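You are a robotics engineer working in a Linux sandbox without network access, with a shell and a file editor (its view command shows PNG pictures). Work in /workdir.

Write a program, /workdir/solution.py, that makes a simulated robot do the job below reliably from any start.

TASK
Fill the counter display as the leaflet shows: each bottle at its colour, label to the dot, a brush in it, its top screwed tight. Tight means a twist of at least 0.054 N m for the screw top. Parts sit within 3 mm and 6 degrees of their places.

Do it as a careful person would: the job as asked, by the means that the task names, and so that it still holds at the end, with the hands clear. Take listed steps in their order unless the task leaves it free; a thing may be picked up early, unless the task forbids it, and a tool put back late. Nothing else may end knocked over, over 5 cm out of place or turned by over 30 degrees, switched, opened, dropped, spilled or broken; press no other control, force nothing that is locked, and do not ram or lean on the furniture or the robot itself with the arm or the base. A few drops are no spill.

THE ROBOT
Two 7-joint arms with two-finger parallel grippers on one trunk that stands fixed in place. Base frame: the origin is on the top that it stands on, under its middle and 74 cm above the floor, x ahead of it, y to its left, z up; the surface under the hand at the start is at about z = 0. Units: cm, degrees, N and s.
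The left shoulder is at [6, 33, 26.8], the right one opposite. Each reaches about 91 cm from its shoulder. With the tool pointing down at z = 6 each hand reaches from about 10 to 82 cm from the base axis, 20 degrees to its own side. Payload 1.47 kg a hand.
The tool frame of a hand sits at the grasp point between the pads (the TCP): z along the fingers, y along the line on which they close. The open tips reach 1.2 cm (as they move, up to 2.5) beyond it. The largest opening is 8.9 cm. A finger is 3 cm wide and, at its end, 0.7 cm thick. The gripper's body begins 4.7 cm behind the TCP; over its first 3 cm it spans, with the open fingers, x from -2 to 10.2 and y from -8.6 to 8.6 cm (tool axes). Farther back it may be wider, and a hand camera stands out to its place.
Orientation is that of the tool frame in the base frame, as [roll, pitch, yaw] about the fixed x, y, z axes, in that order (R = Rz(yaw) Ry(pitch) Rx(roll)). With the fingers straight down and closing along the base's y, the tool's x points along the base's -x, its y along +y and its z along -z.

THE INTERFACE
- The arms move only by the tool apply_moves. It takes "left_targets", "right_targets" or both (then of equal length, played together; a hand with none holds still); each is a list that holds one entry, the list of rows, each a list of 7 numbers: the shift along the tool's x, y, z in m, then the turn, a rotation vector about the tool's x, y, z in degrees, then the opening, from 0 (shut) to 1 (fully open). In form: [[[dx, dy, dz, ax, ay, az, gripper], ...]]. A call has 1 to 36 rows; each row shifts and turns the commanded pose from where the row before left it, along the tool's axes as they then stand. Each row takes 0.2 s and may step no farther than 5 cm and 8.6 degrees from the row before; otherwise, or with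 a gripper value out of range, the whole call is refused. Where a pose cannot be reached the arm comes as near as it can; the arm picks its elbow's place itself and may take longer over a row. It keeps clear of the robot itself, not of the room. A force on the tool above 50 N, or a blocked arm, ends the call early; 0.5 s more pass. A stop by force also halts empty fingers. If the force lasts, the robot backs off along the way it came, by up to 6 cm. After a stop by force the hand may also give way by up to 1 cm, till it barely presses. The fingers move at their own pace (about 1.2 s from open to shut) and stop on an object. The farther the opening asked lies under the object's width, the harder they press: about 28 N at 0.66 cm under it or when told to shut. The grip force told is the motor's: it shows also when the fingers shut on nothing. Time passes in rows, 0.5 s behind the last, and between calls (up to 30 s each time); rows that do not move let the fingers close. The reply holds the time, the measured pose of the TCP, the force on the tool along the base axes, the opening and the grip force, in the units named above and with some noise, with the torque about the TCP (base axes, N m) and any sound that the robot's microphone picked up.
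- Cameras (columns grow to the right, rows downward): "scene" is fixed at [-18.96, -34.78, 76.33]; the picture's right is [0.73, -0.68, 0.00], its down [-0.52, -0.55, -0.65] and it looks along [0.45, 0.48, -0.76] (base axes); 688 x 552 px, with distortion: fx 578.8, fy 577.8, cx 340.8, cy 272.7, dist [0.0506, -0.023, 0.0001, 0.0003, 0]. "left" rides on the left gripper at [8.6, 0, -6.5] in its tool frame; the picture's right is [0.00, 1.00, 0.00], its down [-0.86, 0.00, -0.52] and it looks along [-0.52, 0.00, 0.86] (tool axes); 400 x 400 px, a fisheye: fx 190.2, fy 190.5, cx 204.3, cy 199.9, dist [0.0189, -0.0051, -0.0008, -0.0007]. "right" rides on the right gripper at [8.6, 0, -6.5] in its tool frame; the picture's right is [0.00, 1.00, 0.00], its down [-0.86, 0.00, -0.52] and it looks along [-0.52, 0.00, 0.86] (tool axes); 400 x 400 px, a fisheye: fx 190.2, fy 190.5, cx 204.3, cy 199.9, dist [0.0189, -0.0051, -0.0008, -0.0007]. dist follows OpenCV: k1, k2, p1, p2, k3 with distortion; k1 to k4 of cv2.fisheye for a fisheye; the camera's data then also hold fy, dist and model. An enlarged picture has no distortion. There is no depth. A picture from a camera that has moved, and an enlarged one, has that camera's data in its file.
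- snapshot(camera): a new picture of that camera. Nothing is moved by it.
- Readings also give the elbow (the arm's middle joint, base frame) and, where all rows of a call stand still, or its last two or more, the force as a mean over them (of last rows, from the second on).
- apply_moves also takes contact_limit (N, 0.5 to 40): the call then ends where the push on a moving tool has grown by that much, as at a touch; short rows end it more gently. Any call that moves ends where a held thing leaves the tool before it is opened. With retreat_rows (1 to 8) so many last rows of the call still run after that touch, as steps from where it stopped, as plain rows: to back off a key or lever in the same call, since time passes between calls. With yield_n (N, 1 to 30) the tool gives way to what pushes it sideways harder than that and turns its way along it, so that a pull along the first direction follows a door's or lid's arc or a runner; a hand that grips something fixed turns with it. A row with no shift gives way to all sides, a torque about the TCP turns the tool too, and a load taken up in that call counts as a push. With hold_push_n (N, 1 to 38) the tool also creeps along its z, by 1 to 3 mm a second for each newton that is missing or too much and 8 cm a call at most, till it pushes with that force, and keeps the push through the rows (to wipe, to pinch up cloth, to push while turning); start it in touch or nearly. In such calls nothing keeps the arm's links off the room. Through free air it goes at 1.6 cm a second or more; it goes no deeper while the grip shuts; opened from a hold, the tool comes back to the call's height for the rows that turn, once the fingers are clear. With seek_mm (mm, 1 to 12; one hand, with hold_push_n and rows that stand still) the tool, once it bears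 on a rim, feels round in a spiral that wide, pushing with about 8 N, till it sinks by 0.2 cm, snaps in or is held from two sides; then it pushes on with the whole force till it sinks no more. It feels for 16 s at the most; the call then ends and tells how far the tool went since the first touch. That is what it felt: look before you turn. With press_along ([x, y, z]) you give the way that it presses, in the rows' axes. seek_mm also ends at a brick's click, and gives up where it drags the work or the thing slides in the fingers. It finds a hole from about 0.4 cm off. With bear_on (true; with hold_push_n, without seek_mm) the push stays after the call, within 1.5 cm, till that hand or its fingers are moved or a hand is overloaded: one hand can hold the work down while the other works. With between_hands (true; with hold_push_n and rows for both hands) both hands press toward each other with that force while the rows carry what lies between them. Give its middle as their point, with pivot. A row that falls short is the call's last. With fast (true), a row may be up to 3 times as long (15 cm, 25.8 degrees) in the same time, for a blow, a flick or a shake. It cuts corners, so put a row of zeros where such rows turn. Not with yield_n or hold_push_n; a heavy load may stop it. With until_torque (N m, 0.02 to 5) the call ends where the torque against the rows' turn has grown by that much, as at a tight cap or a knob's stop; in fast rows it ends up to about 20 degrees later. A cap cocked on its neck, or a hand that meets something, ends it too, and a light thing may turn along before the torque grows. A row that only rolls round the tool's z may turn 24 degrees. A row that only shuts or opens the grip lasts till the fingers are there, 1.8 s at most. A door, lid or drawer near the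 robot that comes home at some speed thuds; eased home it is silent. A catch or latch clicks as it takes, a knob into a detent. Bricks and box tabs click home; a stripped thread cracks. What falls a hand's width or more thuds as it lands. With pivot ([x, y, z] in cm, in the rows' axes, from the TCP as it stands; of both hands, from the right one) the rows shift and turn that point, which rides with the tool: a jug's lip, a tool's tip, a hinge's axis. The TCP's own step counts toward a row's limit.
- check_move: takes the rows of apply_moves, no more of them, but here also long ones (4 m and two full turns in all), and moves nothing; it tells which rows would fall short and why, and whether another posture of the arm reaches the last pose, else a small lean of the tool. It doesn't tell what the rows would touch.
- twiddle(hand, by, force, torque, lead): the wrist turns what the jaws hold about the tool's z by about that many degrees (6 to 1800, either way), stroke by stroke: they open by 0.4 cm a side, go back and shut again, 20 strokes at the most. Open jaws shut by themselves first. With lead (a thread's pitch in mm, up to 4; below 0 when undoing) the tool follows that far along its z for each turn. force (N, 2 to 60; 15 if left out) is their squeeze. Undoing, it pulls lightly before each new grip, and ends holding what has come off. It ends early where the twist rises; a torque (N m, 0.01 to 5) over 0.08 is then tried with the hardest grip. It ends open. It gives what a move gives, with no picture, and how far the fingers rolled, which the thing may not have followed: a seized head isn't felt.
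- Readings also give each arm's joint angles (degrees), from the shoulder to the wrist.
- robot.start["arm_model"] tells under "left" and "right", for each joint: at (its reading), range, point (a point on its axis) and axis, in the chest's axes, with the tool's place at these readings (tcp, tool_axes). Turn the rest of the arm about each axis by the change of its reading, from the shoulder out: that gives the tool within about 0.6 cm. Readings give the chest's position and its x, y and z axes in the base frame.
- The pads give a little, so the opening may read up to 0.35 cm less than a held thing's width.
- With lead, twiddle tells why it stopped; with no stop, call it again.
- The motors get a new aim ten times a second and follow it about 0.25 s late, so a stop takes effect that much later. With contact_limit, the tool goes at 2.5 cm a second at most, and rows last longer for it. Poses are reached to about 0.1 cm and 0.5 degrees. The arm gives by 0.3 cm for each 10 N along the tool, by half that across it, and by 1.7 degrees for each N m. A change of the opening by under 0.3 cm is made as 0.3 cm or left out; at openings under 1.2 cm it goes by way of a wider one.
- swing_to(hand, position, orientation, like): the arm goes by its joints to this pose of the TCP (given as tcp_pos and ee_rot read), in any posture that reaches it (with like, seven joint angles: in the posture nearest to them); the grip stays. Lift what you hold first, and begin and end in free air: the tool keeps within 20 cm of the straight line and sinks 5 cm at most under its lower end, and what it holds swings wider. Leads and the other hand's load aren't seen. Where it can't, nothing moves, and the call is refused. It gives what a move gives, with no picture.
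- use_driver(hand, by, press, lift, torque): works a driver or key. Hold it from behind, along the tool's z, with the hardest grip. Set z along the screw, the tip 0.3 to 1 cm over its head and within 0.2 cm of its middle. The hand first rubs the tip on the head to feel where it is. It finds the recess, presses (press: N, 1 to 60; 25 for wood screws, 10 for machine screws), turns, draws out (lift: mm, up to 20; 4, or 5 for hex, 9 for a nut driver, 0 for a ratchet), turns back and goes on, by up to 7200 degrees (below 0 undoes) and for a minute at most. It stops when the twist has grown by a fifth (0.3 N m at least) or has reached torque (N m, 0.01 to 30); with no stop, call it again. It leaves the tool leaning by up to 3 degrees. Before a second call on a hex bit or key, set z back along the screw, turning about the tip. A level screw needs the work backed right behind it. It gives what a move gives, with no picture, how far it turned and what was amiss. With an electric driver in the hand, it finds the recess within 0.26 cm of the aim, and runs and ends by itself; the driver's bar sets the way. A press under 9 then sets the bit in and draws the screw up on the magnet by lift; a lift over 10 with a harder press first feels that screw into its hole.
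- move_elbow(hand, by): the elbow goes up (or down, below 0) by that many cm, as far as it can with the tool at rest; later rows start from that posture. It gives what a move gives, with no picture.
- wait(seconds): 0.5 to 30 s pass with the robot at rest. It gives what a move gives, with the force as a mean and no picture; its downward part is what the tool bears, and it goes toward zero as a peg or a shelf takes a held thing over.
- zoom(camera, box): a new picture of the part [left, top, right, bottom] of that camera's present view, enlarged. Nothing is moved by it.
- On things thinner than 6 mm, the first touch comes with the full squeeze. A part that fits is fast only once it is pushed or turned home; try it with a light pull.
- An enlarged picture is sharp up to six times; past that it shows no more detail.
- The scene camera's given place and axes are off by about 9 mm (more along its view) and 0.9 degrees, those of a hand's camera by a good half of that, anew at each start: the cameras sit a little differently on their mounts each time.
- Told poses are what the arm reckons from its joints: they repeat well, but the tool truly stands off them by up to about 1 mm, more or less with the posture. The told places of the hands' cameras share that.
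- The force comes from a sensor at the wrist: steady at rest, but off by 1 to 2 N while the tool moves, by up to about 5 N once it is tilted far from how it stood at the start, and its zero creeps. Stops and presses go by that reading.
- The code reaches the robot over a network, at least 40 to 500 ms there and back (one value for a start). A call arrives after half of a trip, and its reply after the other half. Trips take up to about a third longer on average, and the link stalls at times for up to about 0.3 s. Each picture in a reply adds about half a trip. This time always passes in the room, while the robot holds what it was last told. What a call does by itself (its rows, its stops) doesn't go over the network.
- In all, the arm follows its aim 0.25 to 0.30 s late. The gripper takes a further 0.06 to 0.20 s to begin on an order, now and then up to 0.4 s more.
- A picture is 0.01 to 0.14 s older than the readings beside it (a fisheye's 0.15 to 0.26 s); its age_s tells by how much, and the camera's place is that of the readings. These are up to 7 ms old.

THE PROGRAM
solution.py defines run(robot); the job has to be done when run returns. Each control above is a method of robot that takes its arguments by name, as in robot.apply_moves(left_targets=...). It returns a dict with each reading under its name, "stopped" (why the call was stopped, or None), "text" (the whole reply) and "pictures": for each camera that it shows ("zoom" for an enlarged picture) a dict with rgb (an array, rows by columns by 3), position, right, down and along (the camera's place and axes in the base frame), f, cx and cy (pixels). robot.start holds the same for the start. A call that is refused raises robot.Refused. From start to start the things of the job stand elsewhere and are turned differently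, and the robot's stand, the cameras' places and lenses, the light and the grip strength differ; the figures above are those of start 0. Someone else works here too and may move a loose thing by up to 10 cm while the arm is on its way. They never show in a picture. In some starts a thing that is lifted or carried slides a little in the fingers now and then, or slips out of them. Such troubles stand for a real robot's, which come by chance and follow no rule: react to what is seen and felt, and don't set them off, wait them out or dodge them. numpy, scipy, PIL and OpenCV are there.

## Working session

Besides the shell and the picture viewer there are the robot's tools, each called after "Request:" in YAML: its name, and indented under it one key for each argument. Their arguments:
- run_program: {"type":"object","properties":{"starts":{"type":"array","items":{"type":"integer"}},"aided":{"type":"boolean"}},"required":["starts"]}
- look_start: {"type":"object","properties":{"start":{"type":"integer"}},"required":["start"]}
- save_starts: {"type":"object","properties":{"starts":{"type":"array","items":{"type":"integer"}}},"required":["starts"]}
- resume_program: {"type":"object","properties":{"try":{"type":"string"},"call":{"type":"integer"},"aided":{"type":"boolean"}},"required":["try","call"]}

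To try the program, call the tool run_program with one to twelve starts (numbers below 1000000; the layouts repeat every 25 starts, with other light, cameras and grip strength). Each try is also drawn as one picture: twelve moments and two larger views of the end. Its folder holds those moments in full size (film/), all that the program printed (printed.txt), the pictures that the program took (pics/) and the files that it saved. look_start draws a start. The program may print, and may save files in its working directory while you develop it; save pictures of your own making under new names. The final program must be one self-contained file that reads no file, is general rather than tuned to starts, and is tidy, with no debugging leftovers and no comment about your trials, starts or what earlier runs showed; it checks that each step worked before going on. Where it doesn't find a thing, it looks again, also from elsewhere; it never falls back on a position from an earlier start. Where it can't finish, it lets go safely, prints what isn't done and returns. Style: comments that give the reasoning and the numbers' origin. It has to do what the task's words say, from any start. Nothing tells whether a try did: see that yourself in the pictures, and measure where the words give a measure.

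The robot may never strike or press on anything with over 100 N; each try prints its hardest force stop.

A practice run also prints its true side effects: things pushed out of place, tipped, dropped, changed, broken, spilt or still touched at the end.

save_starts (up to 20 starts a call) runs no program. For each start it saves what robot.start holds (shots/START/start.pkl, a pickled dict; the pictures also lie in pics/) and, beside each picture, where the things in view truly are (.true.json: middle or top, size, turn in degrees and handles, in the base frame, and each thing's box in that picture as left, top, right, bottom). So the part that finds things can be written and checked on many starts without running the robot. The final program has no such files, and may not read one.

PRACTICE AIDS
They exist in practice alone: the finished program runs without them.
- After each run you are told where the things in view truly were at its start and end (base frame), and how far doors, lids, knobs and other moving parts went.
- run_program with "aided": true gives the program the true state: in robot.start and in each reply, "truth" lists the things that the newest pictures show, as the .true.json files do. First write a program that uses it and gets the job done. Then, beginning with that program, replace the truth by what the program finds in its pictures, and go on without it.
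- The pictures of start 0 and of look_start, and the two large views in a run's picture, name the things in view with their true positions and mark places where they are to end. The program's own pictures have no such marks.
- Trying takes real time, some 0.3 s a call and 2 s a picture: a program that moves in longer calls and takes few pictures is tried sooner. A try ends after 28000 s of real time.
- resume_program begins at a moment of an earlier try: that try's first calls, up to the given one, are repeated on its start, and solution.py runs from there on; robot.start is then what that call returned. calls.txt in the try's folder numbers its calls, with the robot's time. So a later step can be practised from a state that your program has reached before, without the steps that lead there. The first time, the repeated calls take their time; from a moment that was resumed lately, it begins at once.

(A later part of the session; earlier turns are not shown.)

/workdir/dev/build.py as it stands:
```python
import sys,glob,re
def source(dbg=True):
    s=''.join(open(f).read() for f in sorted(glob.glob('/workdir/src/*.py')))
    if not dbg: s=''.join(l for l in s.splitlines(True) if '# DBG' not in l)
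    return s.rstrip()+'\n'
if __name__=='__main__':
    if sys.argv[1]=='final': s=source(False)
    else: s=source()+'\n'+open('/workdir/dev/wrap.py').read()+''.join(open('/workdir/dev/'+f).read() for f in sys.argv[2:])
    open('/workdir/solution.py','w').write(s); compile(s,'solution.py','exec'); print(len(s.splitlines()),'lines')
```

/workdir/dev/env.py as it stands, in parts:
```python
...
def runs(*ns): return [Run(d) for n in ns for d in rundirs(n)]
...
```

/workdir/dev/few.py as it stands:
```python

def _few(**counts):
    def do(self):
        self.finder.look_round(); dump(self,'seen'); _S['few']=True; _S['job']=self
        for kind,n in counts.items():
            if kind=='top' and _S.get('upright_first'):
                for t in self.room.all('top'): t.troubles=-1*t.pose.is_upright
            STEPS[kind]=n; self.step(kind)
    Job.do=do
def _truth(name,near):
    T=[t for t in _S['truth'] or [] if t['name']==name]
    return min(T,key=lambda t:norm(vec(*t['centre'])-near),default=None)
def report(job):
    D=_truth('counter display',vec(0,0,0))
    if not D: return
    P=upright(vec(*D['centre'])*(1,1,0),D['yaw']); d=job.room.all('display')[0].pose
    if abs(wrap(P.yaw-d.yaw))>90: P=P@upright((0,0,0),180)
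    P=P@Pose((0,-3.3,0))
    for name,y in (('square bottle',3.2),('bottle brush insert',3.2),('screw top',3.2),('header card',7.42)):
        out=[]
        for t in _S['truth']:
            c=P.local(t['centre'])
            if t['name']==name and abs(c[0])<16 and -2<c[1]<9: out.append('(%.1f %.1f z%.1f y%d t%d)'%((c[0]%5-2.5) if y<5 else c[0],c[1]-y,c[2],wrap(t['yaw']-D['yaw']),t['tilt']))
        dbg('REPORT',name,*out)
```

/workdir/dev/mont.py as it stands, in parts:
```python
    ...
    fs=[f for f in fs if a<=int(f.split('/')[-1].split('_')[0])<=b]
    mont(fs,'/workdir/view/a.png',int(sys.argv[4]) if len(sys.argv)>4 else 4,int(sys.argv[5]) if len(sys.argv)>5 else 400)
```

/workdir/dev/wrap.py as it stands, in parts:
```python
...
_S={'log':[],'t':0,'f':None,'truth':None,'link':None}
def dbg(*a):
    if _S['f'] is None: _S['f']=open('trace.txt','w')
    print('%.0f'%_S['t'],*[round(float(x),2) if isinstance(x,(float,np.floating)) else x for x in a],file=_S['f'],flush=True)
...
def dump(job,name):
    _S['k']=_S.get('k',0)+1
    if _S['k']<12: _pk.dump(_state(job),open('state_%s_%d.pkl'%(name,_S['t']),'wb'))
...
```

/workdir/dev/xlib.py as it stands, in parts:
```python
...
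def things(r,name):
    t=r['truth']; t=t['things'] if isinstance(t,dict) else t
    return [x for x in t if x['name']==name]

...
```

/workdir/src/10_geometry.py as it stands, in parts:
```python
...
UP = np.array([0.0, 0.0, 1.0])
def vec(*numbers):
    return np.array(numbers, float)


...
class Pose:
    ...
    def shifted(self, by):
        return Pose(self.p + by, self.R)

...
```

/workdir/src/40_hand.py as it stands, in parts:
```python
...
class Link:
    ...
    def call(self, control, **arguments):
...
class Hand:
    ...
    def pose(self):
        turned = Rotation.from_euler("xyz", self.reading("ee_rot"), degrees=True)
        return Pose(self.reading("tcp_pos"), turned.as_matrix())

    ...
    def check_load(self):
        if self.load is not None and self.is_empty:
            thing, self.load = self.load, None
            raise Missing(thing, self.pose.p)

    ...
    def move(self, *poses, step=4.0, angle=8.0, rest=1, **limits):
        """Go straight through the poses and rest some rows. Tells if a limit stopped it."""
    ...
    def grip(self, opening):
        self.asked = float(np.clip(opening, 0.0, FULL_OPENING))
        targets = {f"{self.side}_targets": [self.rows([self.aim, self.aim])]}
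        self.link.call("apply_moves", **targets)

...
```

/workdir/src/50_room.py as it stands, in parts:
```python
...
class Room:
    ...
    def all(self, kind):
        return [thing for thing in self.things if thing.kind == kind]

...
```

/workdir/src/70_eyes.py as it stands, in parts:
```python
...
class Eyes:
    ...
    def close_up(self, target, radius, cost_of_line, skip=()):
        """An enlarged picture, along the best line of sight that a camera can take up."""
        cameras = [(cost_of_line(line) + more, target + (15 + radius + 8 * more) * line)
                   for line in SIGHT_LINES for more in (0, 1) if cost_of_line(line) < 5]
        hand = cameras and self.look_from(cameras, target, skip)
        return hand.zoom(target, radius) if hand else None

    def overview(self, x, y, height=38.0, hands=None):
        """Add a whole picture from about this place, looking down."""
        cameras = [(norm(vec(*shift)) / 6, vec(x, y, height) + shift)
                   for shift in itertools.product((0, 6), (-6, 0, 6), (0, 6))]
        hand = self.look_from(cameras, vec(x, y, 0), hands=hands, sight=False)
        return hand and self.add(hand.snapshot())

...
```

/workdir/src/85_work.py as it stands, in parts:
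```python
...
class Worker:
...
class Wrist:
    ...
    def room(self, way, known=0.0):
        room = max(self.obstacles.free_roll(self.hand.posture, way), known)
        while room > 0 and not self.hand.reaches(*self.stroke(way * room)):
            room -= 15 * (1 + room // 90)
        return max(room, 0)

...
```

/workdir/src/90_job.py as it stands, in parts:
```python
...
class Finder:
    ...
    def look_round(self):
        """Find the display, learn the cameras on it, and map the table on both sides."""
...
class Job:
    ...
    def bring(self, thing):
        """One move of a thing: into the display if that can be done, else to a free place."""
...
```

```bash
cd /workdir/dev; cat > cd1.py <<'EOF'

# only the card: it is let go somewhere on its way, then looked at
def _let(hand):
    at=(hand.pose@hand.hold).p; asked=hand.asked; thing=hand.load
    hand.load=None; hand.grip(0.7); hand.link.call('wait',seconds=1); hand.grip(asked); hand.load=thing; dbg('DROP',at); _S['drop']=None; _S['dropped']=True; hand.check_load()
_take=Worker.take
def take(self,thing,hand,*a):
    rng=_S.setdefault('rng',np.random.default_rng(int(abs(self.room.all('display')[0].pose.p[0]*1e4))))
    _take(self,thing,hand,*a); _S['drop']=None
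    if hand.load is not None and thing.kind=='card' and not _S.get('dropped'):
        if rng.random()<_S.get('plift',.6):
            hand.move(hand.aim.shifted(vec(*rng.normal(0,.2,2),-rng.uniform(0,6)))); _let(hand)
        else: _S['drop']=(hand,rng.uniform(.15,.8))
Worker.take=take
_swing=Hand.swing
def swing(self,posture,pose=None):
    if _S.get('drop') and _S['drop'][0] is self and self.load is not None:
        _swing(self,self.posture+_S['drop'][1]*(posture-self.posture)); _let(self)
    _swing(self,posture,pose)
Hand.swing=swing
EOF
cat > cd2.py <<'EOF'

def do(self):
    self.finder.look_round(); dump(self,'seen'); card=self.room.all('card')[0]
    for i in range(3):
        try: self.bring(card); break
        except Missing as m:
            near=m.near
            if _S.get('dropped'): break
    dump(self,'dropped')
    c=_truth('header card',vec(0,0,0)); near=near*(1,1,0)+UP*3
    self.room.things.remove(card)
    for x,y in ((0,0),(-10,12),(-10,-12),(8,0)): self.eyes.overview(near[0]+x,near[1]+y)
    c=_truth('header card',vec(0,0,0)); dbg('CARD',c); m=vec(*c['centre'])
    self.eyes.close_up(m,14,from_above); self.eyes.close_up(m,14,lambda v: abs(v[2]-.64)*8+abs(v[0])*2)
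Job.do=do; Job.withdraw=lambda self:None
EOF
python3 build.py dev few.py cd1.py cd2.py
```

```text
2971 lines
```

Request:
run_program:
  starts: [0,1,2,3,5,6,7,9,13,14,17,20]
  aided: true

```text
start 0: the program ran to its end; ended at 242 s after 198 calls; force stops 0; side effects: none; picture: runs/049_start0/film.png
truly, at the start (base frame, cm): counter display middle [27.2, 20.8, 1.1], turned -135.0 degrees; square bottle middle [25.1, 67.2, 2.5], turned -108.0 degrees; bottle brush insert middle [19.5, -2.2, 3.4], turned -57.0 degrees; square bottle middle [0.6, -14.2, 2.5], turned -24.0 degrees; bottle brush insert middle [21.4, -5.2, 3.4], turned -57.0 degrees; square bottle middle [38.0, 52.0, 2.5], turned -110.0 degrees; bottle brush insert middle [23.3, -8.1, 3.4], turned -57.0 degrees; square bottle middle [11.8, 56.5, 2.5], turned -119.0 degrees; bottle brush insert middle [22.9, -0.1, 3.4], turned -57.0 degrees; square bottle middle [43.8, 57.1, 2.5], turned 94.0 degrees; bottle brush insert middle [24.8, -3.0, 3.4], turned -57.0 degrees; square bottle middle [17.6, -14.8, 2.5], turned -111.0 degrees; bottle brush insert middle [26.6, -6.0, 3.4], turned -57.0 degrees; header card middle [37.8, -7.2, 6.1], turned -87.0 degrees; screw top middle [13.1, 43.3, 1.7], turned -76.0 degrees; screw top middle [21.1, 50.8, 1.0], turned 136.0 degrees
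truly, at the end (base frame, cm): counter display middle [27.2, 20.8, 1.1], turned -135.0 degrees; square bottle middle [25.1, 67.2, 2.5], turned -108.0 degrees; bottle brush insert middle [19.5, -2.2, 3.4], turned -57.0 degrees; square bottle middle [0.6, -14.2, 2.5], turned -24.0 degrees; bottle brush insert middle [21.4, -5.2, 3.4], turned -57.0 degrees; square bottle middle [38.0, 52.0, 2.5], turned -110.0 degrees; bottle brush insert middle [23.3, -8.1, 3.4], turned -57.0 degrees; square bottle middle [11.8, 56.5, 2.5], turned -119.0 degrees; bottle brush insert middle [22.9, -0.1, 3.4], turned -57.0 degrees; square bottle middle [43.8, 57.1, 2.5], turned 94.0 degrees; bottle brush insert middle [24.8, -3.0, 3.4], turned -57.0 degrees; square bottle middle [17.6, -14.8, 2.5], turned -111.0 degrees; bottle brush insert middle [26.6, -6.0, 3.4], turned -57.0 degrees; header card middle [32.9, -7.3, 3.8], turned -86.0 degrees; screw top middle [13.1, 43.3, 1.7], turned -76.0 degrees; screw top middle [21.1, 50.8, 1.0], turned 136.0 degrees
The display is filled.

start 1: the program ran to its end; ended at 395 s after 298 calls; force stops 0; side effects: none; picture: runs/049_start1/film.png
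truly, at the start (base frame, cm): counter display middle [21.3, -11.2, 1.1], turned -87.0 degrees; square bottle middle [19.6, 35.4, 2.5], turned 161.0 degrees; bottle brush insert middle [22.4, -32.7, 3.4], turned -112.0 degrees; square bottle middle [6.2, -50.0, 2.5], turned -22.0 degrees; bottle brush insert middle [21.0, -35.9, 3.4], turned -112.0 degrees; square bottle middle [42.2, 22.1, 2.5], turned -44.0 degrees; square bottle middle [32.2, 10.1, 2.5], turned -79.0 degrees; bottle brush insert middle [26.1, -34.2, 3.4], turned -112.0 degrees; square bottle middle [24.3, 26.1, 2.5], turned 70.0 degrees; bottle brush insert middle [24.7, -37.4, 3.4], turned -112.0 degrees; square bottle middle [13.8, -47.9, 2.5], turned -60.0 degrees; header card middle [34.8, -30.8, 6.1], turned -87.0 degrees; screw top middle [6.4, 6.4, 1.0], turned 139.0 degrees; screw top middle [12.1, 17.4, 1.0], turned 133.0 degrees; screw top middle [18.9, 12.2, 1.0], turned 81.0 degrees; screw top middle [34.1, 18.4, 1.7], turned -70.0 degrees
truly, at the end (base frame, cm): counter display middle [21.3, -11.2, 1.1], turned -87.0 degrees; square bottle middle [19.6, 35.4, 2.5], turned 161.0 degrees; bottle brush insert middle [22.4, -32.7, 3.4], turned -112.0 degrees; bottle brush insert middle [21.0, -35.9, 3.4], turned -112.0 degrees; square bottle middle [42.2, 22.1, 2.5], turned -44.0 degrees; bottle brush insert middle [19.7, -39.1, 3.4], turned -112.0 degrees; square bottle middle [32.2, 10.1, 2.5], turned -79.0 degrees; bottle brush insert middle [26.1, -34.2, 3.4], turned -112.0 degrees; square bottle middle [24.3, 26.1, 2.5], turned 70.0 degrees; bottle brush insert middle [24.7, -37.4, 3.4], turned -112.0 degrees; bottle brush insert middle [23.4, -40.7, 3.4], turned -112.0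 degrees; header card middle [34.8, -15.1, 1.1], turned -91.0 degrees; screw top middle [6.4, 6.4, 1.0], turned 139.0 degrees; screw top middle [12.1, 17.4, 1.0], turned 133.0 degrees; screw top middle [18.9, 12.2, 1.0], turned 81.0 degrees; screw top middle [34.1, 18.4, 1.7], turned -70.0 degrees
The display is filled.

start 2: the program ran to its end; ended at 262 s after 213 calls; force stops 0; side effects: none; picture: runs/049_start2/film.png
truly, at the start (base frame, cm): counter display middle [24.6, -21.0, 1.1], turned -89.0 degrees; square bottle middle [15.9, 20.7, 2.5], turned 162.0 degrees; bottle brush insert middle [14.4, -43.1, 3.4], turned -76.0 degrees; square bottle middle [7.1, -52.6, 2.5], turned -124.0 degrees; bottle brush insert middle [15.2, -46.5, 3.4], turned -76.0 degrees; square bottle middle [26.2, 15.1, 2.5], turned -7.0 degrees; bottle brush insert middle [16.0, -49.9, 3.4], turned -76.0 degrees; square bottle middle [11.6, 2.9, 2.5], turned -1.0 degrees; bottle brush insert middle [18.2, -42.1, 3.4], turned -76.0 degrees; square bottle middle [38.6, 12.0, 2.5], turned -97.0 degrees; bottle brush insert middle [19.1, -45.5, 3.4], turned -76.0 degrees; square bottle middle [27.5, -63.3, 2.5], turned -164.0 degrees; bottle brush insert middle [19.9, -48.9, 3.4], turned -76.0 degrees; header card middle [37.1, -44.3, 6.1], turned -86.0 degrees; screw top middle [19.5, 6.4, 1.0], turned 143.0 degrees; screw top middle [29.0, -0.7, 1.0], turned -50.0 degrees
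truly, at the end (base frame, cm): counter display middle [24.6, -21.0, 1.1], turned -89.0 degrees; square bottle middle [15.9, 20.7, 2.5], turned 162.0 degrees; bottle brush insert middle [14.4, -43.1, 3.4], turned -76.0 degrees; square bottle middle [7.1, -52.6, 2.5], turned -124.0 degrees; bottle brush insert middle [15.2, -46.5, 3.4], turned -76.0 degrees; square bottle middle [26.2, 15.1, 2.5], turned -7.0 degrees; bottle brush insert middle [16.0, -49.9, 3.4], turned -76.0 degrees; square bottle middle [11.6, 2.9, 2.5], turned -1.0 degrees; bottle brush insert middle [18.2, -42.1, 3.4], turned -76.0 degrees; square bottle middle [38.6, 12.0, 2.5], turned -97.0 degrees; bottle brush insert middle [19.1, -45.5, 3.4], turned -76.0 degrees; square bottle middle [27.5, -63.3, 2.5], turned -164.0 degrees; bottle brush insert middle [19.9, -48.9, 3.4], turned -76.0 degrees; header card middle [42.7, -44.0, 1.3], turned -89.0 degrees; screw top middle [5.5, -10.0, 1.0], turned -164.0 degrees; screw top middle [19.5, 6.4, 1.0], turned 143.0 degrees
The display is filled.

start 3: the program ran to its end; ended at 370 s after 230 calls; force stops 0; side effects: none; picture: runs/049_start3/film.png
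truly, at the start (base frame, cm): counter display middle [23.5, -21.4, 1.1], turned 91.0 degrees; square bottle middle [6.8, 11.8, 2.5], turned -62.0 degrees; bottle brush insert middle [20.5, -41.5, 3.4], turned -90.0 degrees; square bottle middle [10.8, -45.5, 2.5], turned 82.0 degrees; bottle brush insert middle [20.5, -45.0, 3.4], turned -90.0 degrees; square bottle middle [38.3, -1.0, 2.5], turned 34.0 degrees; bottle brush insert middle [20.5, -48.5, 3.4], turned -90.0 degrees; square bottle middle [13.7, 15.0, 2.5], turned 54.0 degrees; bottle brush insert middle [24.5, -41.5, 3.4], turned -90.0 degrees; square bottle middle [27.5, 20.1, 2.5], turned 130.0 degrees; bottle brush insert middle [24.5, -45.0, 3.4], turned -90.0 degrees; square bottle middle [19.4, -62.5, 2.5], turned 165.0 degrees; bottle brush insert middle [24.5, -48.5, 3.4], turned -90.0 degrees; header card middle [36.0, -43.9, 6.1], turned -83.0 degrees; screw top middle [30.9, 4.0, 1.0], turned -94.0 degrees; screw top middle [10.5, -1.7, 1.7], turned -117.0 degrees
truly, at the end (base frame, cm): counter display middle [23.5, -21.4, 1.1], turned 91.0 degrees; square bottle middle [6.8, 11.8, 2.5], turned -62.0 degrees; bottle brush insert middle [20.5, -41.5, 3.4], turned -90.0 degrees; square bottle middle [10.8, -45.5, 2.5], turned 82.0 degrees; bottle brush insert middle [20.5, -45.0, 3.4], turned -90.0 degrees; square bottle middle [38.3, -1.0, 2.5], turned 34.0 degrees; bottle brush insert middle [20.5, -48.5, 3.4], turned -90.0 degrees; square bottle middle [13.7, 15.0, 2.5], turned 54.0 degrees; bottle brush insert middle [24.5, -41.5, 3.4], turned -94.0 degrees; square bottle middle [27.5, 20.1, 2.5], turned 130.0 degrees; bottle brush insert middle [24.5, -45.0, 3.4], turned -90.0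 degrees; square bottle middle [19.4, -62.5, 2.5], turned 165.0 degrees; bottle brush insert middle [24.5, -48.5, 3.4], turned -90.0 degrees; header card middle [30.9, -45.0, 3.8], turned -83.0 degrees; screw top middle [30.9, 4.0, 1.0], turned -94.0 degrees; screw top middle [10.5, -1.7, 1.7], turned -117.0 degrees
The display is filled.

start 5: the program ran to its end; ended at 265 s after 204 calls; force stops 0; side effects: none; picture: runs/049_start5/film.png
truly, at the start (base frame, cm): counter display middle [16.5, 16.2, 1.1], turned 19.0 degrees; bottle brush insert middle [16.4, -7.6, 3.4], turned -96.0 degrees; square bottle middle [-5.0, -9.9, 2.5], turned 55.0 degrees; bottle brush insert middle [16.0, -11.1, 3.4], turned -96.0 degrees; square bottle middle [21.1, 48.4, 2.5], turned 55.0 degrees; bottle brush insert middle [15.7, -14.6, 3.4], turned -96.0 degrees; bottle brush insert middle [20.4, -8.0, 3.4], turned -96.0 degrees; square bottle middle [27.0, 56.4, 2.5], turned -173.0 degrees; bottle brush insert middle [20.0, -11.5, 3.4], turned -96.0 degrees; square bottle middle [16.2, -28.7, 2.5], turned -150.0 degrees; bottle brush insert middle [19.6, -15.0, 3.4], turned -96.0 degrees; header card middle [30.5, -11.5, 6.1], turned -71.0 degrees; screw top middle [18.1, 39.5, 1.7], turned -109.0 degrees; screw top middle [24.9, 32.4, 1.0], turned 74.0 degrees; screw top middle [26.2, 48.6, 1.0], turned -65.0 degrees; screw top middle [17.2, 31.0, 1.0], turned 46.0 degrees
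truly, at the end (base frame, cm): counter display middle [16.5, 16.2, 1.1], turned 19.0 degrees; square bottle middle [4.3, 49.5, 2.5], turned 76.0 degrees; bottle brush insert middle [16.4, -7.6, 3.4], turned -96.0 degrees; square bottle middle [-5.0, -9.9, 2.5], turned 55.0 degrees; bottle brush insert middle [16.0, -11.1, 3.4], turned -96.0 degrees; square bottle middle [21.1, 48.4, 2.5], turned 55.0 degrees; bottle brush insert middle [15.7, -14.6, 3.4], turned -96.0 degrees; bottle brush insert middle [20.4, -8.0, 3.4], turned -96.0 degrees; square bottle middle [27.0, 56.4, 2.5], turned -173.0 degrees; bottle brush insert middle [20.0, -11.5, 3.4], turned -96.0 degrees; square bottle middle [16.2, -28.7, 2.5], turned -150.0 degrees; bottle brush insert middle [19.6, -15.0, 3.4], turned -96.0 degrees; header card middle [36.1, -9.7, 1.2], turned -71.0 degrees; screw top middle [18.1, 39.5, 1.7], turned -109.0 degrees; screw top middle [-1.9, 40.6, 1.0], turned 9.0 degrees; screw top middle [24.9, 32.4, 1.0], turned 74.0 degrees
The display is filled.

start 6: the program ran to its end; ended at 312 s after 204 calls; force stops 0; side effects: none; picture: runs/049_start6/film.png
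truly, at the start (base frame, cm): counter display middle [15.8, -8.5, 1.1], turned -90.0 degrees; square bottle middle [36.6, 23.6, 2.5], turned 53.0 degrees; bottle brush insert middle [20.8, -28.9, 3.4], turned -95.0 degrees; square bottle middle [14.2, -44.9, 2.5], turned 100.0 degrees; bottle brush insert middle [20.5, -32.4, 3.4], turned -95.0 degrees; square bottle middle [29.6, 16.1, 2.5], turned -104.0 degrees; bottle brush insert middle [20.2, -35.9, 3.4], turned -95.0 degrees; square bottle middle [13.2, 25.0, 2.5], turned -138.0 degrees; bottle brush insert middle [24.8, -29.3, 3.4], turned -95.0 degrees; square bottle middle [29.0, 29.4, 2.5], turned 63.0 degrees; bottle brush insert middle [24.5, -32.8, 3.4], turned -95.0 degrees; square bottle middle [31.6, -42.4, 2.5], turned -114.0 degrees; bottle brush insert middle [24.2, -36.3, 3.4], turned -95.0 degrees; header card middle [35.0, -26.1, 6.1], turned -84.0 degrees; screw top middle [9.4, 13.0, 1.0], turned -80.0 degrees; screw top middle [6.1, 6.3, 1.7], turned -122.0 degrees
truly, at the end (base frame, cm): counter display middle [15.8, -8.5, 1.1], turned -90.0 degrees; square bottle middle [36.6, 23.6, 2.5], turned 53.0 degrees; bottle brush insert middle [20.8, -28.9, 3.4], turned -95.0 degrees; square bottle middle [14.2, -44.9, 2.5], turned 100.0 degrees; bottle brush insert middle [20.5, -32.4, 3.4], turned -95.0 degrees; square bottle middle [29.6, 16.1, 2.5], turned -104.0 degrees; bottle brush insert middle [20.2, -35.9, 3.4], turned -95.0 degrees; square bottle middle [13.2, 25.0, 2.5], turned -138.0 degrees; bottle brush insert middle [24.8, -29.3, 3.4], turned -90.0 degrees; square bottle middle [29.0, 29.4, 2.5], turned 63.0 degrees; bottle brush insert middle [24.5, -32.8, 3.4], turned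 -95.0 degrees; square bottle middle [31.6, -42.4, 2.5], turned -114.0 degrees; bottle brush insert middle [24.2, -36.3, 3.4], turned -95.0 degrees; header card middle [30.1, -26.3, 3.9], turned -83.0 degrees; screw top middle [9.4, 13.0, 1.0], turned -80.0 degrees; screw top middle [6.1, 6.3, 1.7], turned -122.0 degrees
The display is filled.

start 7: the program ran to its end; ended at 287 s after 220 calls; force stops 0; side effects: none; picture: runs/049_start7/film.png
truly, at the start (base frame, cm): counter display middle [19.1, 8.2, 1.1], turned -88.0 degrees; bottle brush insert middle [19.7, -15.1, 3.4], turned -95.0 degrees; square bottle middle [5.2, -24.0, 2.5], turned 110.0 degrees; bottle brush insert middle [19.4, -18.6, 3.4], turned -95.0 degrees; square bottle middle [44.4, 36.7, 2.5], turned 7.0 degrees; bottle brush insert middle [19.1, -22.1, 3.4], turned -95.0 degrees; square bottle middle [19.6, 47.6, 2.5], turned -100.0 degrees; bottle brush insert middle [23.7, -15.4, 3.4], turned -95.0 degrees; square bottle middle [26.6, 55.6, 2.5], turned -54.0 degrees; bottle brush insert middle [23.4, -18.9, 3.4], turned -95.0 degrees; square bottle middle [26.9, -33.1, 2.5], turned -34.0 degrees; bottle brush insert middle [23.1, -22.4, 3.4], turned -95.0 degrees; header card middle [32.2, -12.1, 6.1], turned -87.0 degrees; screw top middle [28.3, 24.6, 1.7], turned -72.0 degrees; screw top middle [17.1, 31.0, 1.0], turned 82.0 degrees; screw top middle [37.4, 22.6, 1.7], turned -90.0 degrees
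truly, at the end (base frame, cm): counter display middle [19.1, 8.2, 1.1], turned -88.0 degrees; square bottle middle [15.1, 57.8, 2.5], turned -122.0 degrees; bottle brush insert middle [19.7, -15.1, 3.4], turned -95.0 degrees; square bottle middle [5.2, -24.0, 2.5], turned 110.0 degrees; bottle brush insert middle [19.4, -18.6, 3.4], turned -95.0 degrees; square bottle middle [44.4, 36.7, 2.5], turned 7.0 degrees; bottle brush insert middle [19.1, -22.1, 3.4], turned -95.0 degrees; square bottle middle [19.6, 47.6, 2.5], turned -100.0 degrees; bottle brush insert middle [23.7, -15.4, 3.4], turned -95.0 degrees; square bottle middle [26.6, 55.6, 2.5], turned -54.0 degrees; bottle brush insert middle [23.4, -18.9, 3.4], turned -95.0 degrees; square bottle middle [26.9, -33.1, 2.5], turned -34.0 degrees; bottle brush insert middle [23.1, -22.4, 3.4], turned -95.0 degrees; header card middle [37.6, -11.9, 3.0], turned -87.0 degrees; screw top middle [28.3, 24.6, 1.7], turned -72.0 degrees; screw top middle [17.1, 31.0, 1.0], turned 82.0 degrees
The display is filled.

start 9: the program ran to its end; ended at 302 s after 188 calls; force stops 0; side effects: none; picture: runs/049_start9/film.png
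truly, at the start (base frame, cm): counter display middle [26.6, 13.7, 1.1], turned -175.0 degrees; square bottle middle [9.0, 47.4, 2.5], turned -142.0 degrees; bottle brush insert middle [17.9, -3.4, 3.4], turned -98.0 degrees; square bottle middle [8.8, -16.9, 2.5], turned 126.0 degrees; bottle brush insert middle [17.4, -6.9, 3.4], turned -98.0 degrees; square bottle middle [26.7, 54.5, 2.5], turned 155.0 degrees; bottle brush insert middle [16.9, -10.4, 3.4], turned -98.0 degrees; square bottle middle [16.1, 43.0, 2.5], turned -147.0 degrees; bottle brush insert middle [21.9, -4.0, 3.4], turned -98.0 degrees; square bottle middle [37.5, 58.7, 2.5], turned -118.0 degrees; bottle brush insert middle [21.4, -7.5, 3.4], turned -98.0 degrees; square bottle middle [28.9, -23.4, 2.5], turned -4.0 degrees; bottle brush insert middle [20.9, -10.9, 3.4], turned -98.0 degrees; header card middle [37.7, -7.7, 6.1], turned -109.0 degrees; screw top middle [2.5, 21.8, 1.0], turned -158.0 degrees; screw top middle [34.9, 40.0, 1.0], turned -151.0 degrees
truly, at the end (base frame, cm): counter display middle [26.6, 13.7, 1.1], turned -175.0 degrees; square bottle middle [9.0, 47.4, 2.5], turned -142.0 degrees; bottle brush insert middle [17.9, -3.4, 3.4], turned -98.0 degrees; square bottle middle [8.8, -16.9, 2.5], turned 126.0 degrees; bottle brush insert middle [17.4, -6.9, 3.4], turned -98.0 degrees; square bottle middle [26.7, 54.5, 2.5], turned 155.0 degrees; bottle brush insert middle [16.9, -10.4, 3.4], turned -98.0 degrees; square bottle middle [16.1, 43.0, 2.5], turned -147.0 degrees; bottle brush insert middle [21.9, -4.0, 3.4], turned -98.0 degrees; square bottle middle [37.5, 58.7, 2.5], turned -118.0 degrees; bottle brush insert middle [21.4, -7.5, 3.4], turned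 -98.0 degrees; square bottle middle [28.9, -23.4, 2.5], turned -4.0 degrees; bottle brush insert middle [20.9, -10.9, 3.4], turned -98.0 degrees; header card middle [32.0, -5.5, 1.2], turned -109.0 degrees; screw top middle [2.5, 21.8, 1.0], turned -158.0 degrees; screw top middle [34.9, 40.0, 1.0], turned -151.0 degrees
The display is filled.

start 13: the program ran to its end; ended at 338 s after 240 calls; force stops 0; side effects: none; picture: runs/049_start13/film.png
truly, at the start (base frame, cm): counter display middle [23.2, -0.6, 1.1], turned -85.0 degrees; square bottle middle [12.9, 40.9, 2.5], turned 80.0 degrees; bottle brush insert middle [22.5, -21.0, 3.4], turned -99.0 degrees; square bottle middle [9.7, -12.7, 2.5], turned 169.0 degrees; bottle brush insert middle [22.0, -24.5, 3.4], turned -99.0 degrees; square bottle middle [14.5, 27.6, 2.5], turned -159.0 degrees; bottle brush insert middle [21.4, -27.9, 3.4], turned -99.0 degrees; square bottle middle [21.1, 33.4, 2.5], turned -99.0 degrees; bottle brush insert middle [26.5, -21.6, 3.4], turned -99.0 degrees; square bottle middle [15.7, 34.8, 2.5], turned 4.0 degrees; bottle brush insert middle [25.9, -25.1, 3.4], turned -99.0 degrees; square bottle middle [25.1, -36.4, 2.5], turned -23.0 degrees; bottle brush insert middle [25.4, -28.6, 3.4], turned -99.0 degrees; header card middle [35.6, -29.7, 6.1], turned -88.0 degrees; screw top middle [12.5, 10.0, 1.0], turned 140.0 degrees; screw top middle [12.5, 21.7, 1.7], turned -62.0 degrees
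truly, at the end (base frame, cm): counter display middle [23.2, -0.6, 1.1], turned -85.0 degrees; square bottle middle [12.9, 40.9, 2.5], turned 80.0 degrees; bottle brush insert middle [22.5, -21.0, 3.4], turned -99.0 degrees; square bottle middle [9.7, -12.7, 2.5], turned 169.0 degrees; bottle brush insert middle [22.0, -24.5, 3.4], turned -99.0 degrees; square bottle middle [14.5, 27.6, 2.5], turned -159.0 degrees; bottle brush insert middle [21.4, -27.9, 3.4], turned -99.0 degrees; square bottle middle [21.1, 33.4, 2.5], turned -99.0 degrees; bottle brush insert middle [26.4, -21.6, 3.4], turned -98.0 degrees; square bottle middle [15.7, 34.8, 2.5], turned 4.0 degrees; bottle brush insert middle [25.9, -25.1, 3.4], turned -99.0 degrees; square bottle middle [25.1, -36.4, 2.5], turned -23.0 degrees; bottle brush insert middle [25.4, -28.6, 3.4], turned -99.0 degrees; header card middle [31.3, -29.7, 4.1], turned -92.0 degrees; screw top middle [12.5, 10.0, 1.0], turned 140.0 degrees; screw top middle [12.5, 21.7, 1.7], turned -62.0 degrees
The display is filled.

start 14: the program ran to its end; ended at 325 s after 230 calls; force stops 0; side effects: none; picture: runs/049_start14/film.png
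truly, at the start (base frame, cm): counter display middle [22.1, 13.4, 1.1], turned 9.0 degrees; square bottle middle [5.6, 62.4, 2.5], turned 84.0 degrees; bottle brush insert middle [22.6, 1.3, 3.4], turned -98.0 degrees; square bottle middle [12.3, -8.2, 2.5], turned -147.0 degrees; bottle brush insert middle [22.1, -2.1, 3.4], turned -98.0 degrees; square bottle middle [25.2, 55.0, 2.5], turned -147.0 degrees; bottle brush insert middle [21.6, -5.6, 3.4], turned -98.0 degrees; square bottle middle [9.4, 50.6, 2.5], turned 23.0 degrees; bottle brush insert middle [26.5, 0.8, 3.4], turned -98.0 degrees; square bottle middle [33.6, 60.5, 2.5], turned 178.0 degrees; bottle brush insert middle [26.0, -2.7, 3.4], turned -98.0 degrees; square bottle middle [25.1, -15.5, 2.5], turned -5.0 degrees; bottle brush insert middle [25.5, -6.2, 3.4], turned -98.0 degrees; header card middle [34.9, -9.4, 6.1], turned -104.0 degrees; screw top middle [31.9, 28.6, 1.0], turned 99.0 degrees; screw top middle [21.3, 41.3, 1.0], turned 96.0 degrees
truly, at the end (base frame, cm): counter display middle [22.1, 13.4, 1.1], turned 9.0 degrees; square bottle middle [5.6, 62.4, 2.5], turned 84.0 degrees; bottle brush insert middle [22.6, 1.3, 3.4], turned -98.0 degrees; square bottle middle [12.3, -8.2, 2.5], turned -147.0 degrees; bottle brush insert middle [22.1, -2.1, 3.4], turned -98.0 degrees; square bottle middle [25.2, 55.0, 2.5], turned -147.0 degrees; bottle brush insert middle [21.6, -5.6, 3.4], turned -98.0 degrees; square bottle middle [9.4, 50.6, 2.5], turned 23.0 degrees; square bottle middle [33.6, 60.5, 2.5], turned 178.0 degrees; square bottle middle [25.1, -15.5, 2.5], turned -5.0 degrees; bottle brush insert middle [25.5, -6.2, 3.4], turned -98.0 degrees; header card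 middle [30.2, 0.9, 3.9], turned -102.0 degrees; screw top middle [31.9, 28.6, 1.0], turned 99.0 degrees; screw top middle [21.3, 41.3, 1.0], turned 96.0 degrees; screw top middle [25.6, 32.4, 1.0], turned -173.0 degrees; screw top middle [15.7, 44.1, 1.0], turned 177.0 degrees
The display is filled.

start 17: the program ran to its end; ended at 286 s after 205 calls; force stops 0; side effects: none; picture: runs/049_start17/film.png
truly, at the start (base frame, cm): counter display middle [25.8, 10.9, 1.1], turned -1.0 degrees; square bottle middle [25.1, 42.1, 2.5], turned 56.0 degrees; bottle brush insert middle [16.3, -15.1, 3.4], turned -70.0 degrees; square bottle middle [4.7, -18.5, 2.5], turned -2.0 degrees; bottle brush insert middle [17.5, -18.4, 3.4], turned -70.0 degrees; square bottle middle [31.3, 27.9, 2.5], turned -105.0 degrees; bottle brush insert middle [18.7, -21.7, 3.4], turned -70.0 degrees; square bottle middle [18.6, 36.1, 2.5], turned -21.0 degrees; bottle brush insert middle [20.0, -13.7, 3.4], turned -70.0 degrees; square bottle middle [45.4, 37.9, 2.5], turned 16.0 degrees; bottle brush insert middle [21.2, -17.0, 3.4], turned -70.0 degrees; square bottle middle [42.3, -26.9, 2.5], turned 19.0 degrees; bottle brush insert middle [22.4, -20.3, 3.4], turned -70.0 degrees; header card middle [37.5, -11.1, 6.1], turned -101.0 degrees; screw top middle [4.9, 21.5, 1.0], turned 95.0 degrees; screw top middle [15.7, 20.5, 1.0], turned 77.0 degrees
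truly, at the end (base frame, cm): counter display middle [25.8, 10.9, 1.1], turned -1.0 degrees; square bottle middle [25.1, 42.1, 2.5], turned 56.0 degrees; bottle brush insert middle [16.3, -15.1, 3.4], turned -70.0 degrees; square bottle middle [4.7, -18.5, 2.5], turned -2.0 degrees; bottle brush insert middle [17.5, -18.4, 3.4], turned -70.0 degrees; square bottle middle [31.3, 27.9, 2.5], turned -105.0 degrees; bottle brush insert middle [18.7, -21.7, 3.4], turned -70.0 degrees; square bottle middle [18.6, 36.1, 2.5], turned -21.0 degrees; bottle brush insert middle [20.0, -13.7, 3.4], turned -70.0 degrees; square bottle middle [45.4, 37.9, 2.5], turned 16.0 degrees; bottle brush insert middle [21.2, -17.0, 3.4], turned -70.0 degrees; square bottle middle [42.3, -26.9, 2.5], turned 19.0 degrees; bottle brush insert middle [22.4, -20.3, 3.4], turned -70.0 degrees; header card middle [32.4, -10.4, 1.3], turned -102.0 degrees; screw top middle [4.9, 21.5, 1.0], turned 95.0 degrees; screw top middle [15.7, 20.5, 1.0], turned 77.0 degrees
The display is filled.

start 20: the program ran to its end; ended at 265 s after 206 calls; force stops 0; side effects: none; picture: runs/049_start20/film.png
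truly, at the start (base frame, cm): counter display middle [26.4, 4.0, 1.1], turned -179.0 degrees; square bottle middle [12.7, 49.6, 2.5], turned -68.0 degrees; bottle brush insert middle [18.9, -6.0, 3.4], turned -85.0 degrees; square bottle middle [0.5, -19.1, 2.5], turned -59.0 degrees; bottle brush insert middle [19.2, -9.5, 3.4], turned -85.0 degrees; square bottle middle [16.9, 32.3, 2.5], turned -97.0 degrees; bottle brush insert middle [19.5, -13.0, 3.4], turned -85.0 degrees; square bottle middle [12.3, 41.7, 2.5], turned -100.0 degrees; bottle brush insert middle [22.9, -5.7, 3.4], turned -85.0 degrees; square bottle middle [28.2, 49.0, 2.5], turned 95.0 degrees; bottle brush insert middle [23.2, -9.1, 3.4], turned -85.0 degrees; square bottle middle [10.6, -24.9, 2.5], turned -103.0 degrees; bottle brush insert middle [23.5, -12.6, 3.4], turned -85.0 degrees; header card middle [39.0, -12.2, 6.1], turned -85.0 degrees; screw top middle [8.9, 15.0, 1.0], turned -37.0 degrees; screw top middle [-0.4, 24.6, 1.0], turned 89.0 degrees
truly, at the end (base frame, cm): counter display middle [26.4, 4.0, 1.1], turned -179.0 degrees; square bottle middle [12.7, 49.6, 2.5], turned -68.0 degrees; bottle brush insert middle [18.9, -6.0, 3.4], turned -85.0 degrees; square bottle middle [0.5, -19.1, 2.5], turned -59.0 degrees; bottle brush insert middle [19.2, -9.5, 3.4], turned -85.0 degrees; square bottle middle [16.9, 32.3, 2.5], turned -97.0 degrees; bottle brush insert middle [19.5, -13.0, 3.4], turned -85.0 degrees; square bottle middle [12.3, 41.7, 2.5], turned -100.0 degrees; bottle brush insert middle [22.9, -5.7, 3.4], turned -85.0 degrees; square bottle middle [28.2, 49.0, 2.5], turned 95.0 degrees; bottle brush insert middle [23.2, -9.1, 3.4], turned -85.0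 degrees; square bottle middle [10.6, -24.9, 2.5], turned -103.0 degrees; bottle brush insert middle [23.5, -12.6, 3.4], turned -85.0 degrees; header card middle [30.8, -8.7, 3.6], turned -99.0 degrees; screw top middle [8.9, 15.0, 1.0], turned -37.0 degrees; screw top middle [-0.4, 24.6, 1.0], turned 89.0 degrees
The display is filled.
```

```bash
cd /workdir/dev; cat mont.py; grep -E "DROP|CARD" ../runs/049_*/trace.txt | cut -c8-330 | sed 's/trace.txt//' | head -8; cat > c1.py <<'EOF'
from env import *
ims=[];names=[]
for r in runs(int(sys.argv[1])):
    n=len(r.log)
    for i in (n-2,n-1):
        ims.append(cv2.putText(cv2.resize(cv2.imread(r.files[i]),(260,260)),str(r.n),(3,16),0,.6,(0,255,255),1))
rows=[np.hstack(ims[i:i+6]+[ims[0]*0]*(6-len(ims[i:i+6]))) for i in range(0,len(ims),6)]
cv2.imwrite('/workdir/view/a.png',np.vstack(rows))
EOF
python3 c1.py 49
```

```text
import sys,glob,cv2,numpy as np
def mont(files,out,cols=4,size=400,labels=None):
    ims=[]
    for i,f in enumerate(files):
        im=cv2.imread(f) if isinstance(f,str) else f
        k=size/max(im.shape[:2]); im=cv2.resize(im,None,fx=k,fy=k,interpolation=cv2.INTER_CUBIC if k>1 else cv2.INTER_AREA)
        c=np.zeros((size,size,3),np.uint8); c[:im.shape[0],:im.shape[1]]=im[:size,:size]
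        t=labels[i] if labels else (f.split('/')[-1][:-4] if isinstance(f,str) else str(i))
        cv2.putText(c,t,(4,16),0,.5,(0,255,255),1); ims.append(c)
    while len(ims)%cols: ims.append(np.zeros_like(ims[0]))
    cv2.imwrite(out,np.vstack([np.hstack(ims[i:i+cols]) for i in range(0,len(ims),cols)]))
if __name__=='__main__':
    d=sorted(glob.glob(f'/workdir/runs/{int(sys.argv[1]):03d}_*'))[0]
    fs=sorted(glob.glob(d+'/pics/*.png'),key=lambda f:int(f.split('/')[-1].split('_')[0])); fs=[f for f in fs if '/000_' not in f]
    a,b=(int(sys.argv[2]),int(sys.argv[3])) if len(sys.argv)>3 else (0,9999)
    fs=[f for f in fs if a<=int(f.split('/')[-1].split('_')[0])<=b]
    mont(fs,'/workdir/view/a.png',int(sys.argv[4]) if len(sys.argv)>4 else 4,int(sys.argv[5]) if len(sys.argv)>5 else 400)
/049_start0/:220 DROP [38.   -6.98  8.29]
/049_start0/:236 CARD {'name': 'header card', 'centre': [32.9, -7.3, 3.8], 'size': [16.0, 0.2, 11.0], 'yaw': -86.0, 'tilt': 69, 'foot_top_z': [1.7, 5.9]}
/049_start1/:374 DROP [ 29.23 -15.28  10.75]
/049_start1/:390 CARD {'name': 'header card', 'centre': [34.8, -15.1, 1.1], 'size': [16.0, 0.2, 11.0], 'yaw': -91.0, 'tilt': 90, 'foot_top_z': [0.0, 2.2]}
/049_start13/:330 CARD {'name': 'header card', 'centre': [31.3, -29.7, 4.1], 'size': [16.0, 0.2, 11.0], 'yaw': -92.0, 'tilt': 70, 'foot_top_z': [1.8, 6.4]}
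/049_start14/:301 DROP [32.84 -2.86 13.55]
/049_start14/:318 CARD {'name': 'header card', 'centre': [30.2, 0.9, 3.9], 'size': [16.0, 0.2, 11.0], 'yaw': -102.0, 'tilt': 52, 'foot_top_z': [0.0, 7.7]}
/049_start17/:258 DROP [ 37.79 -11.26   5.86]
```

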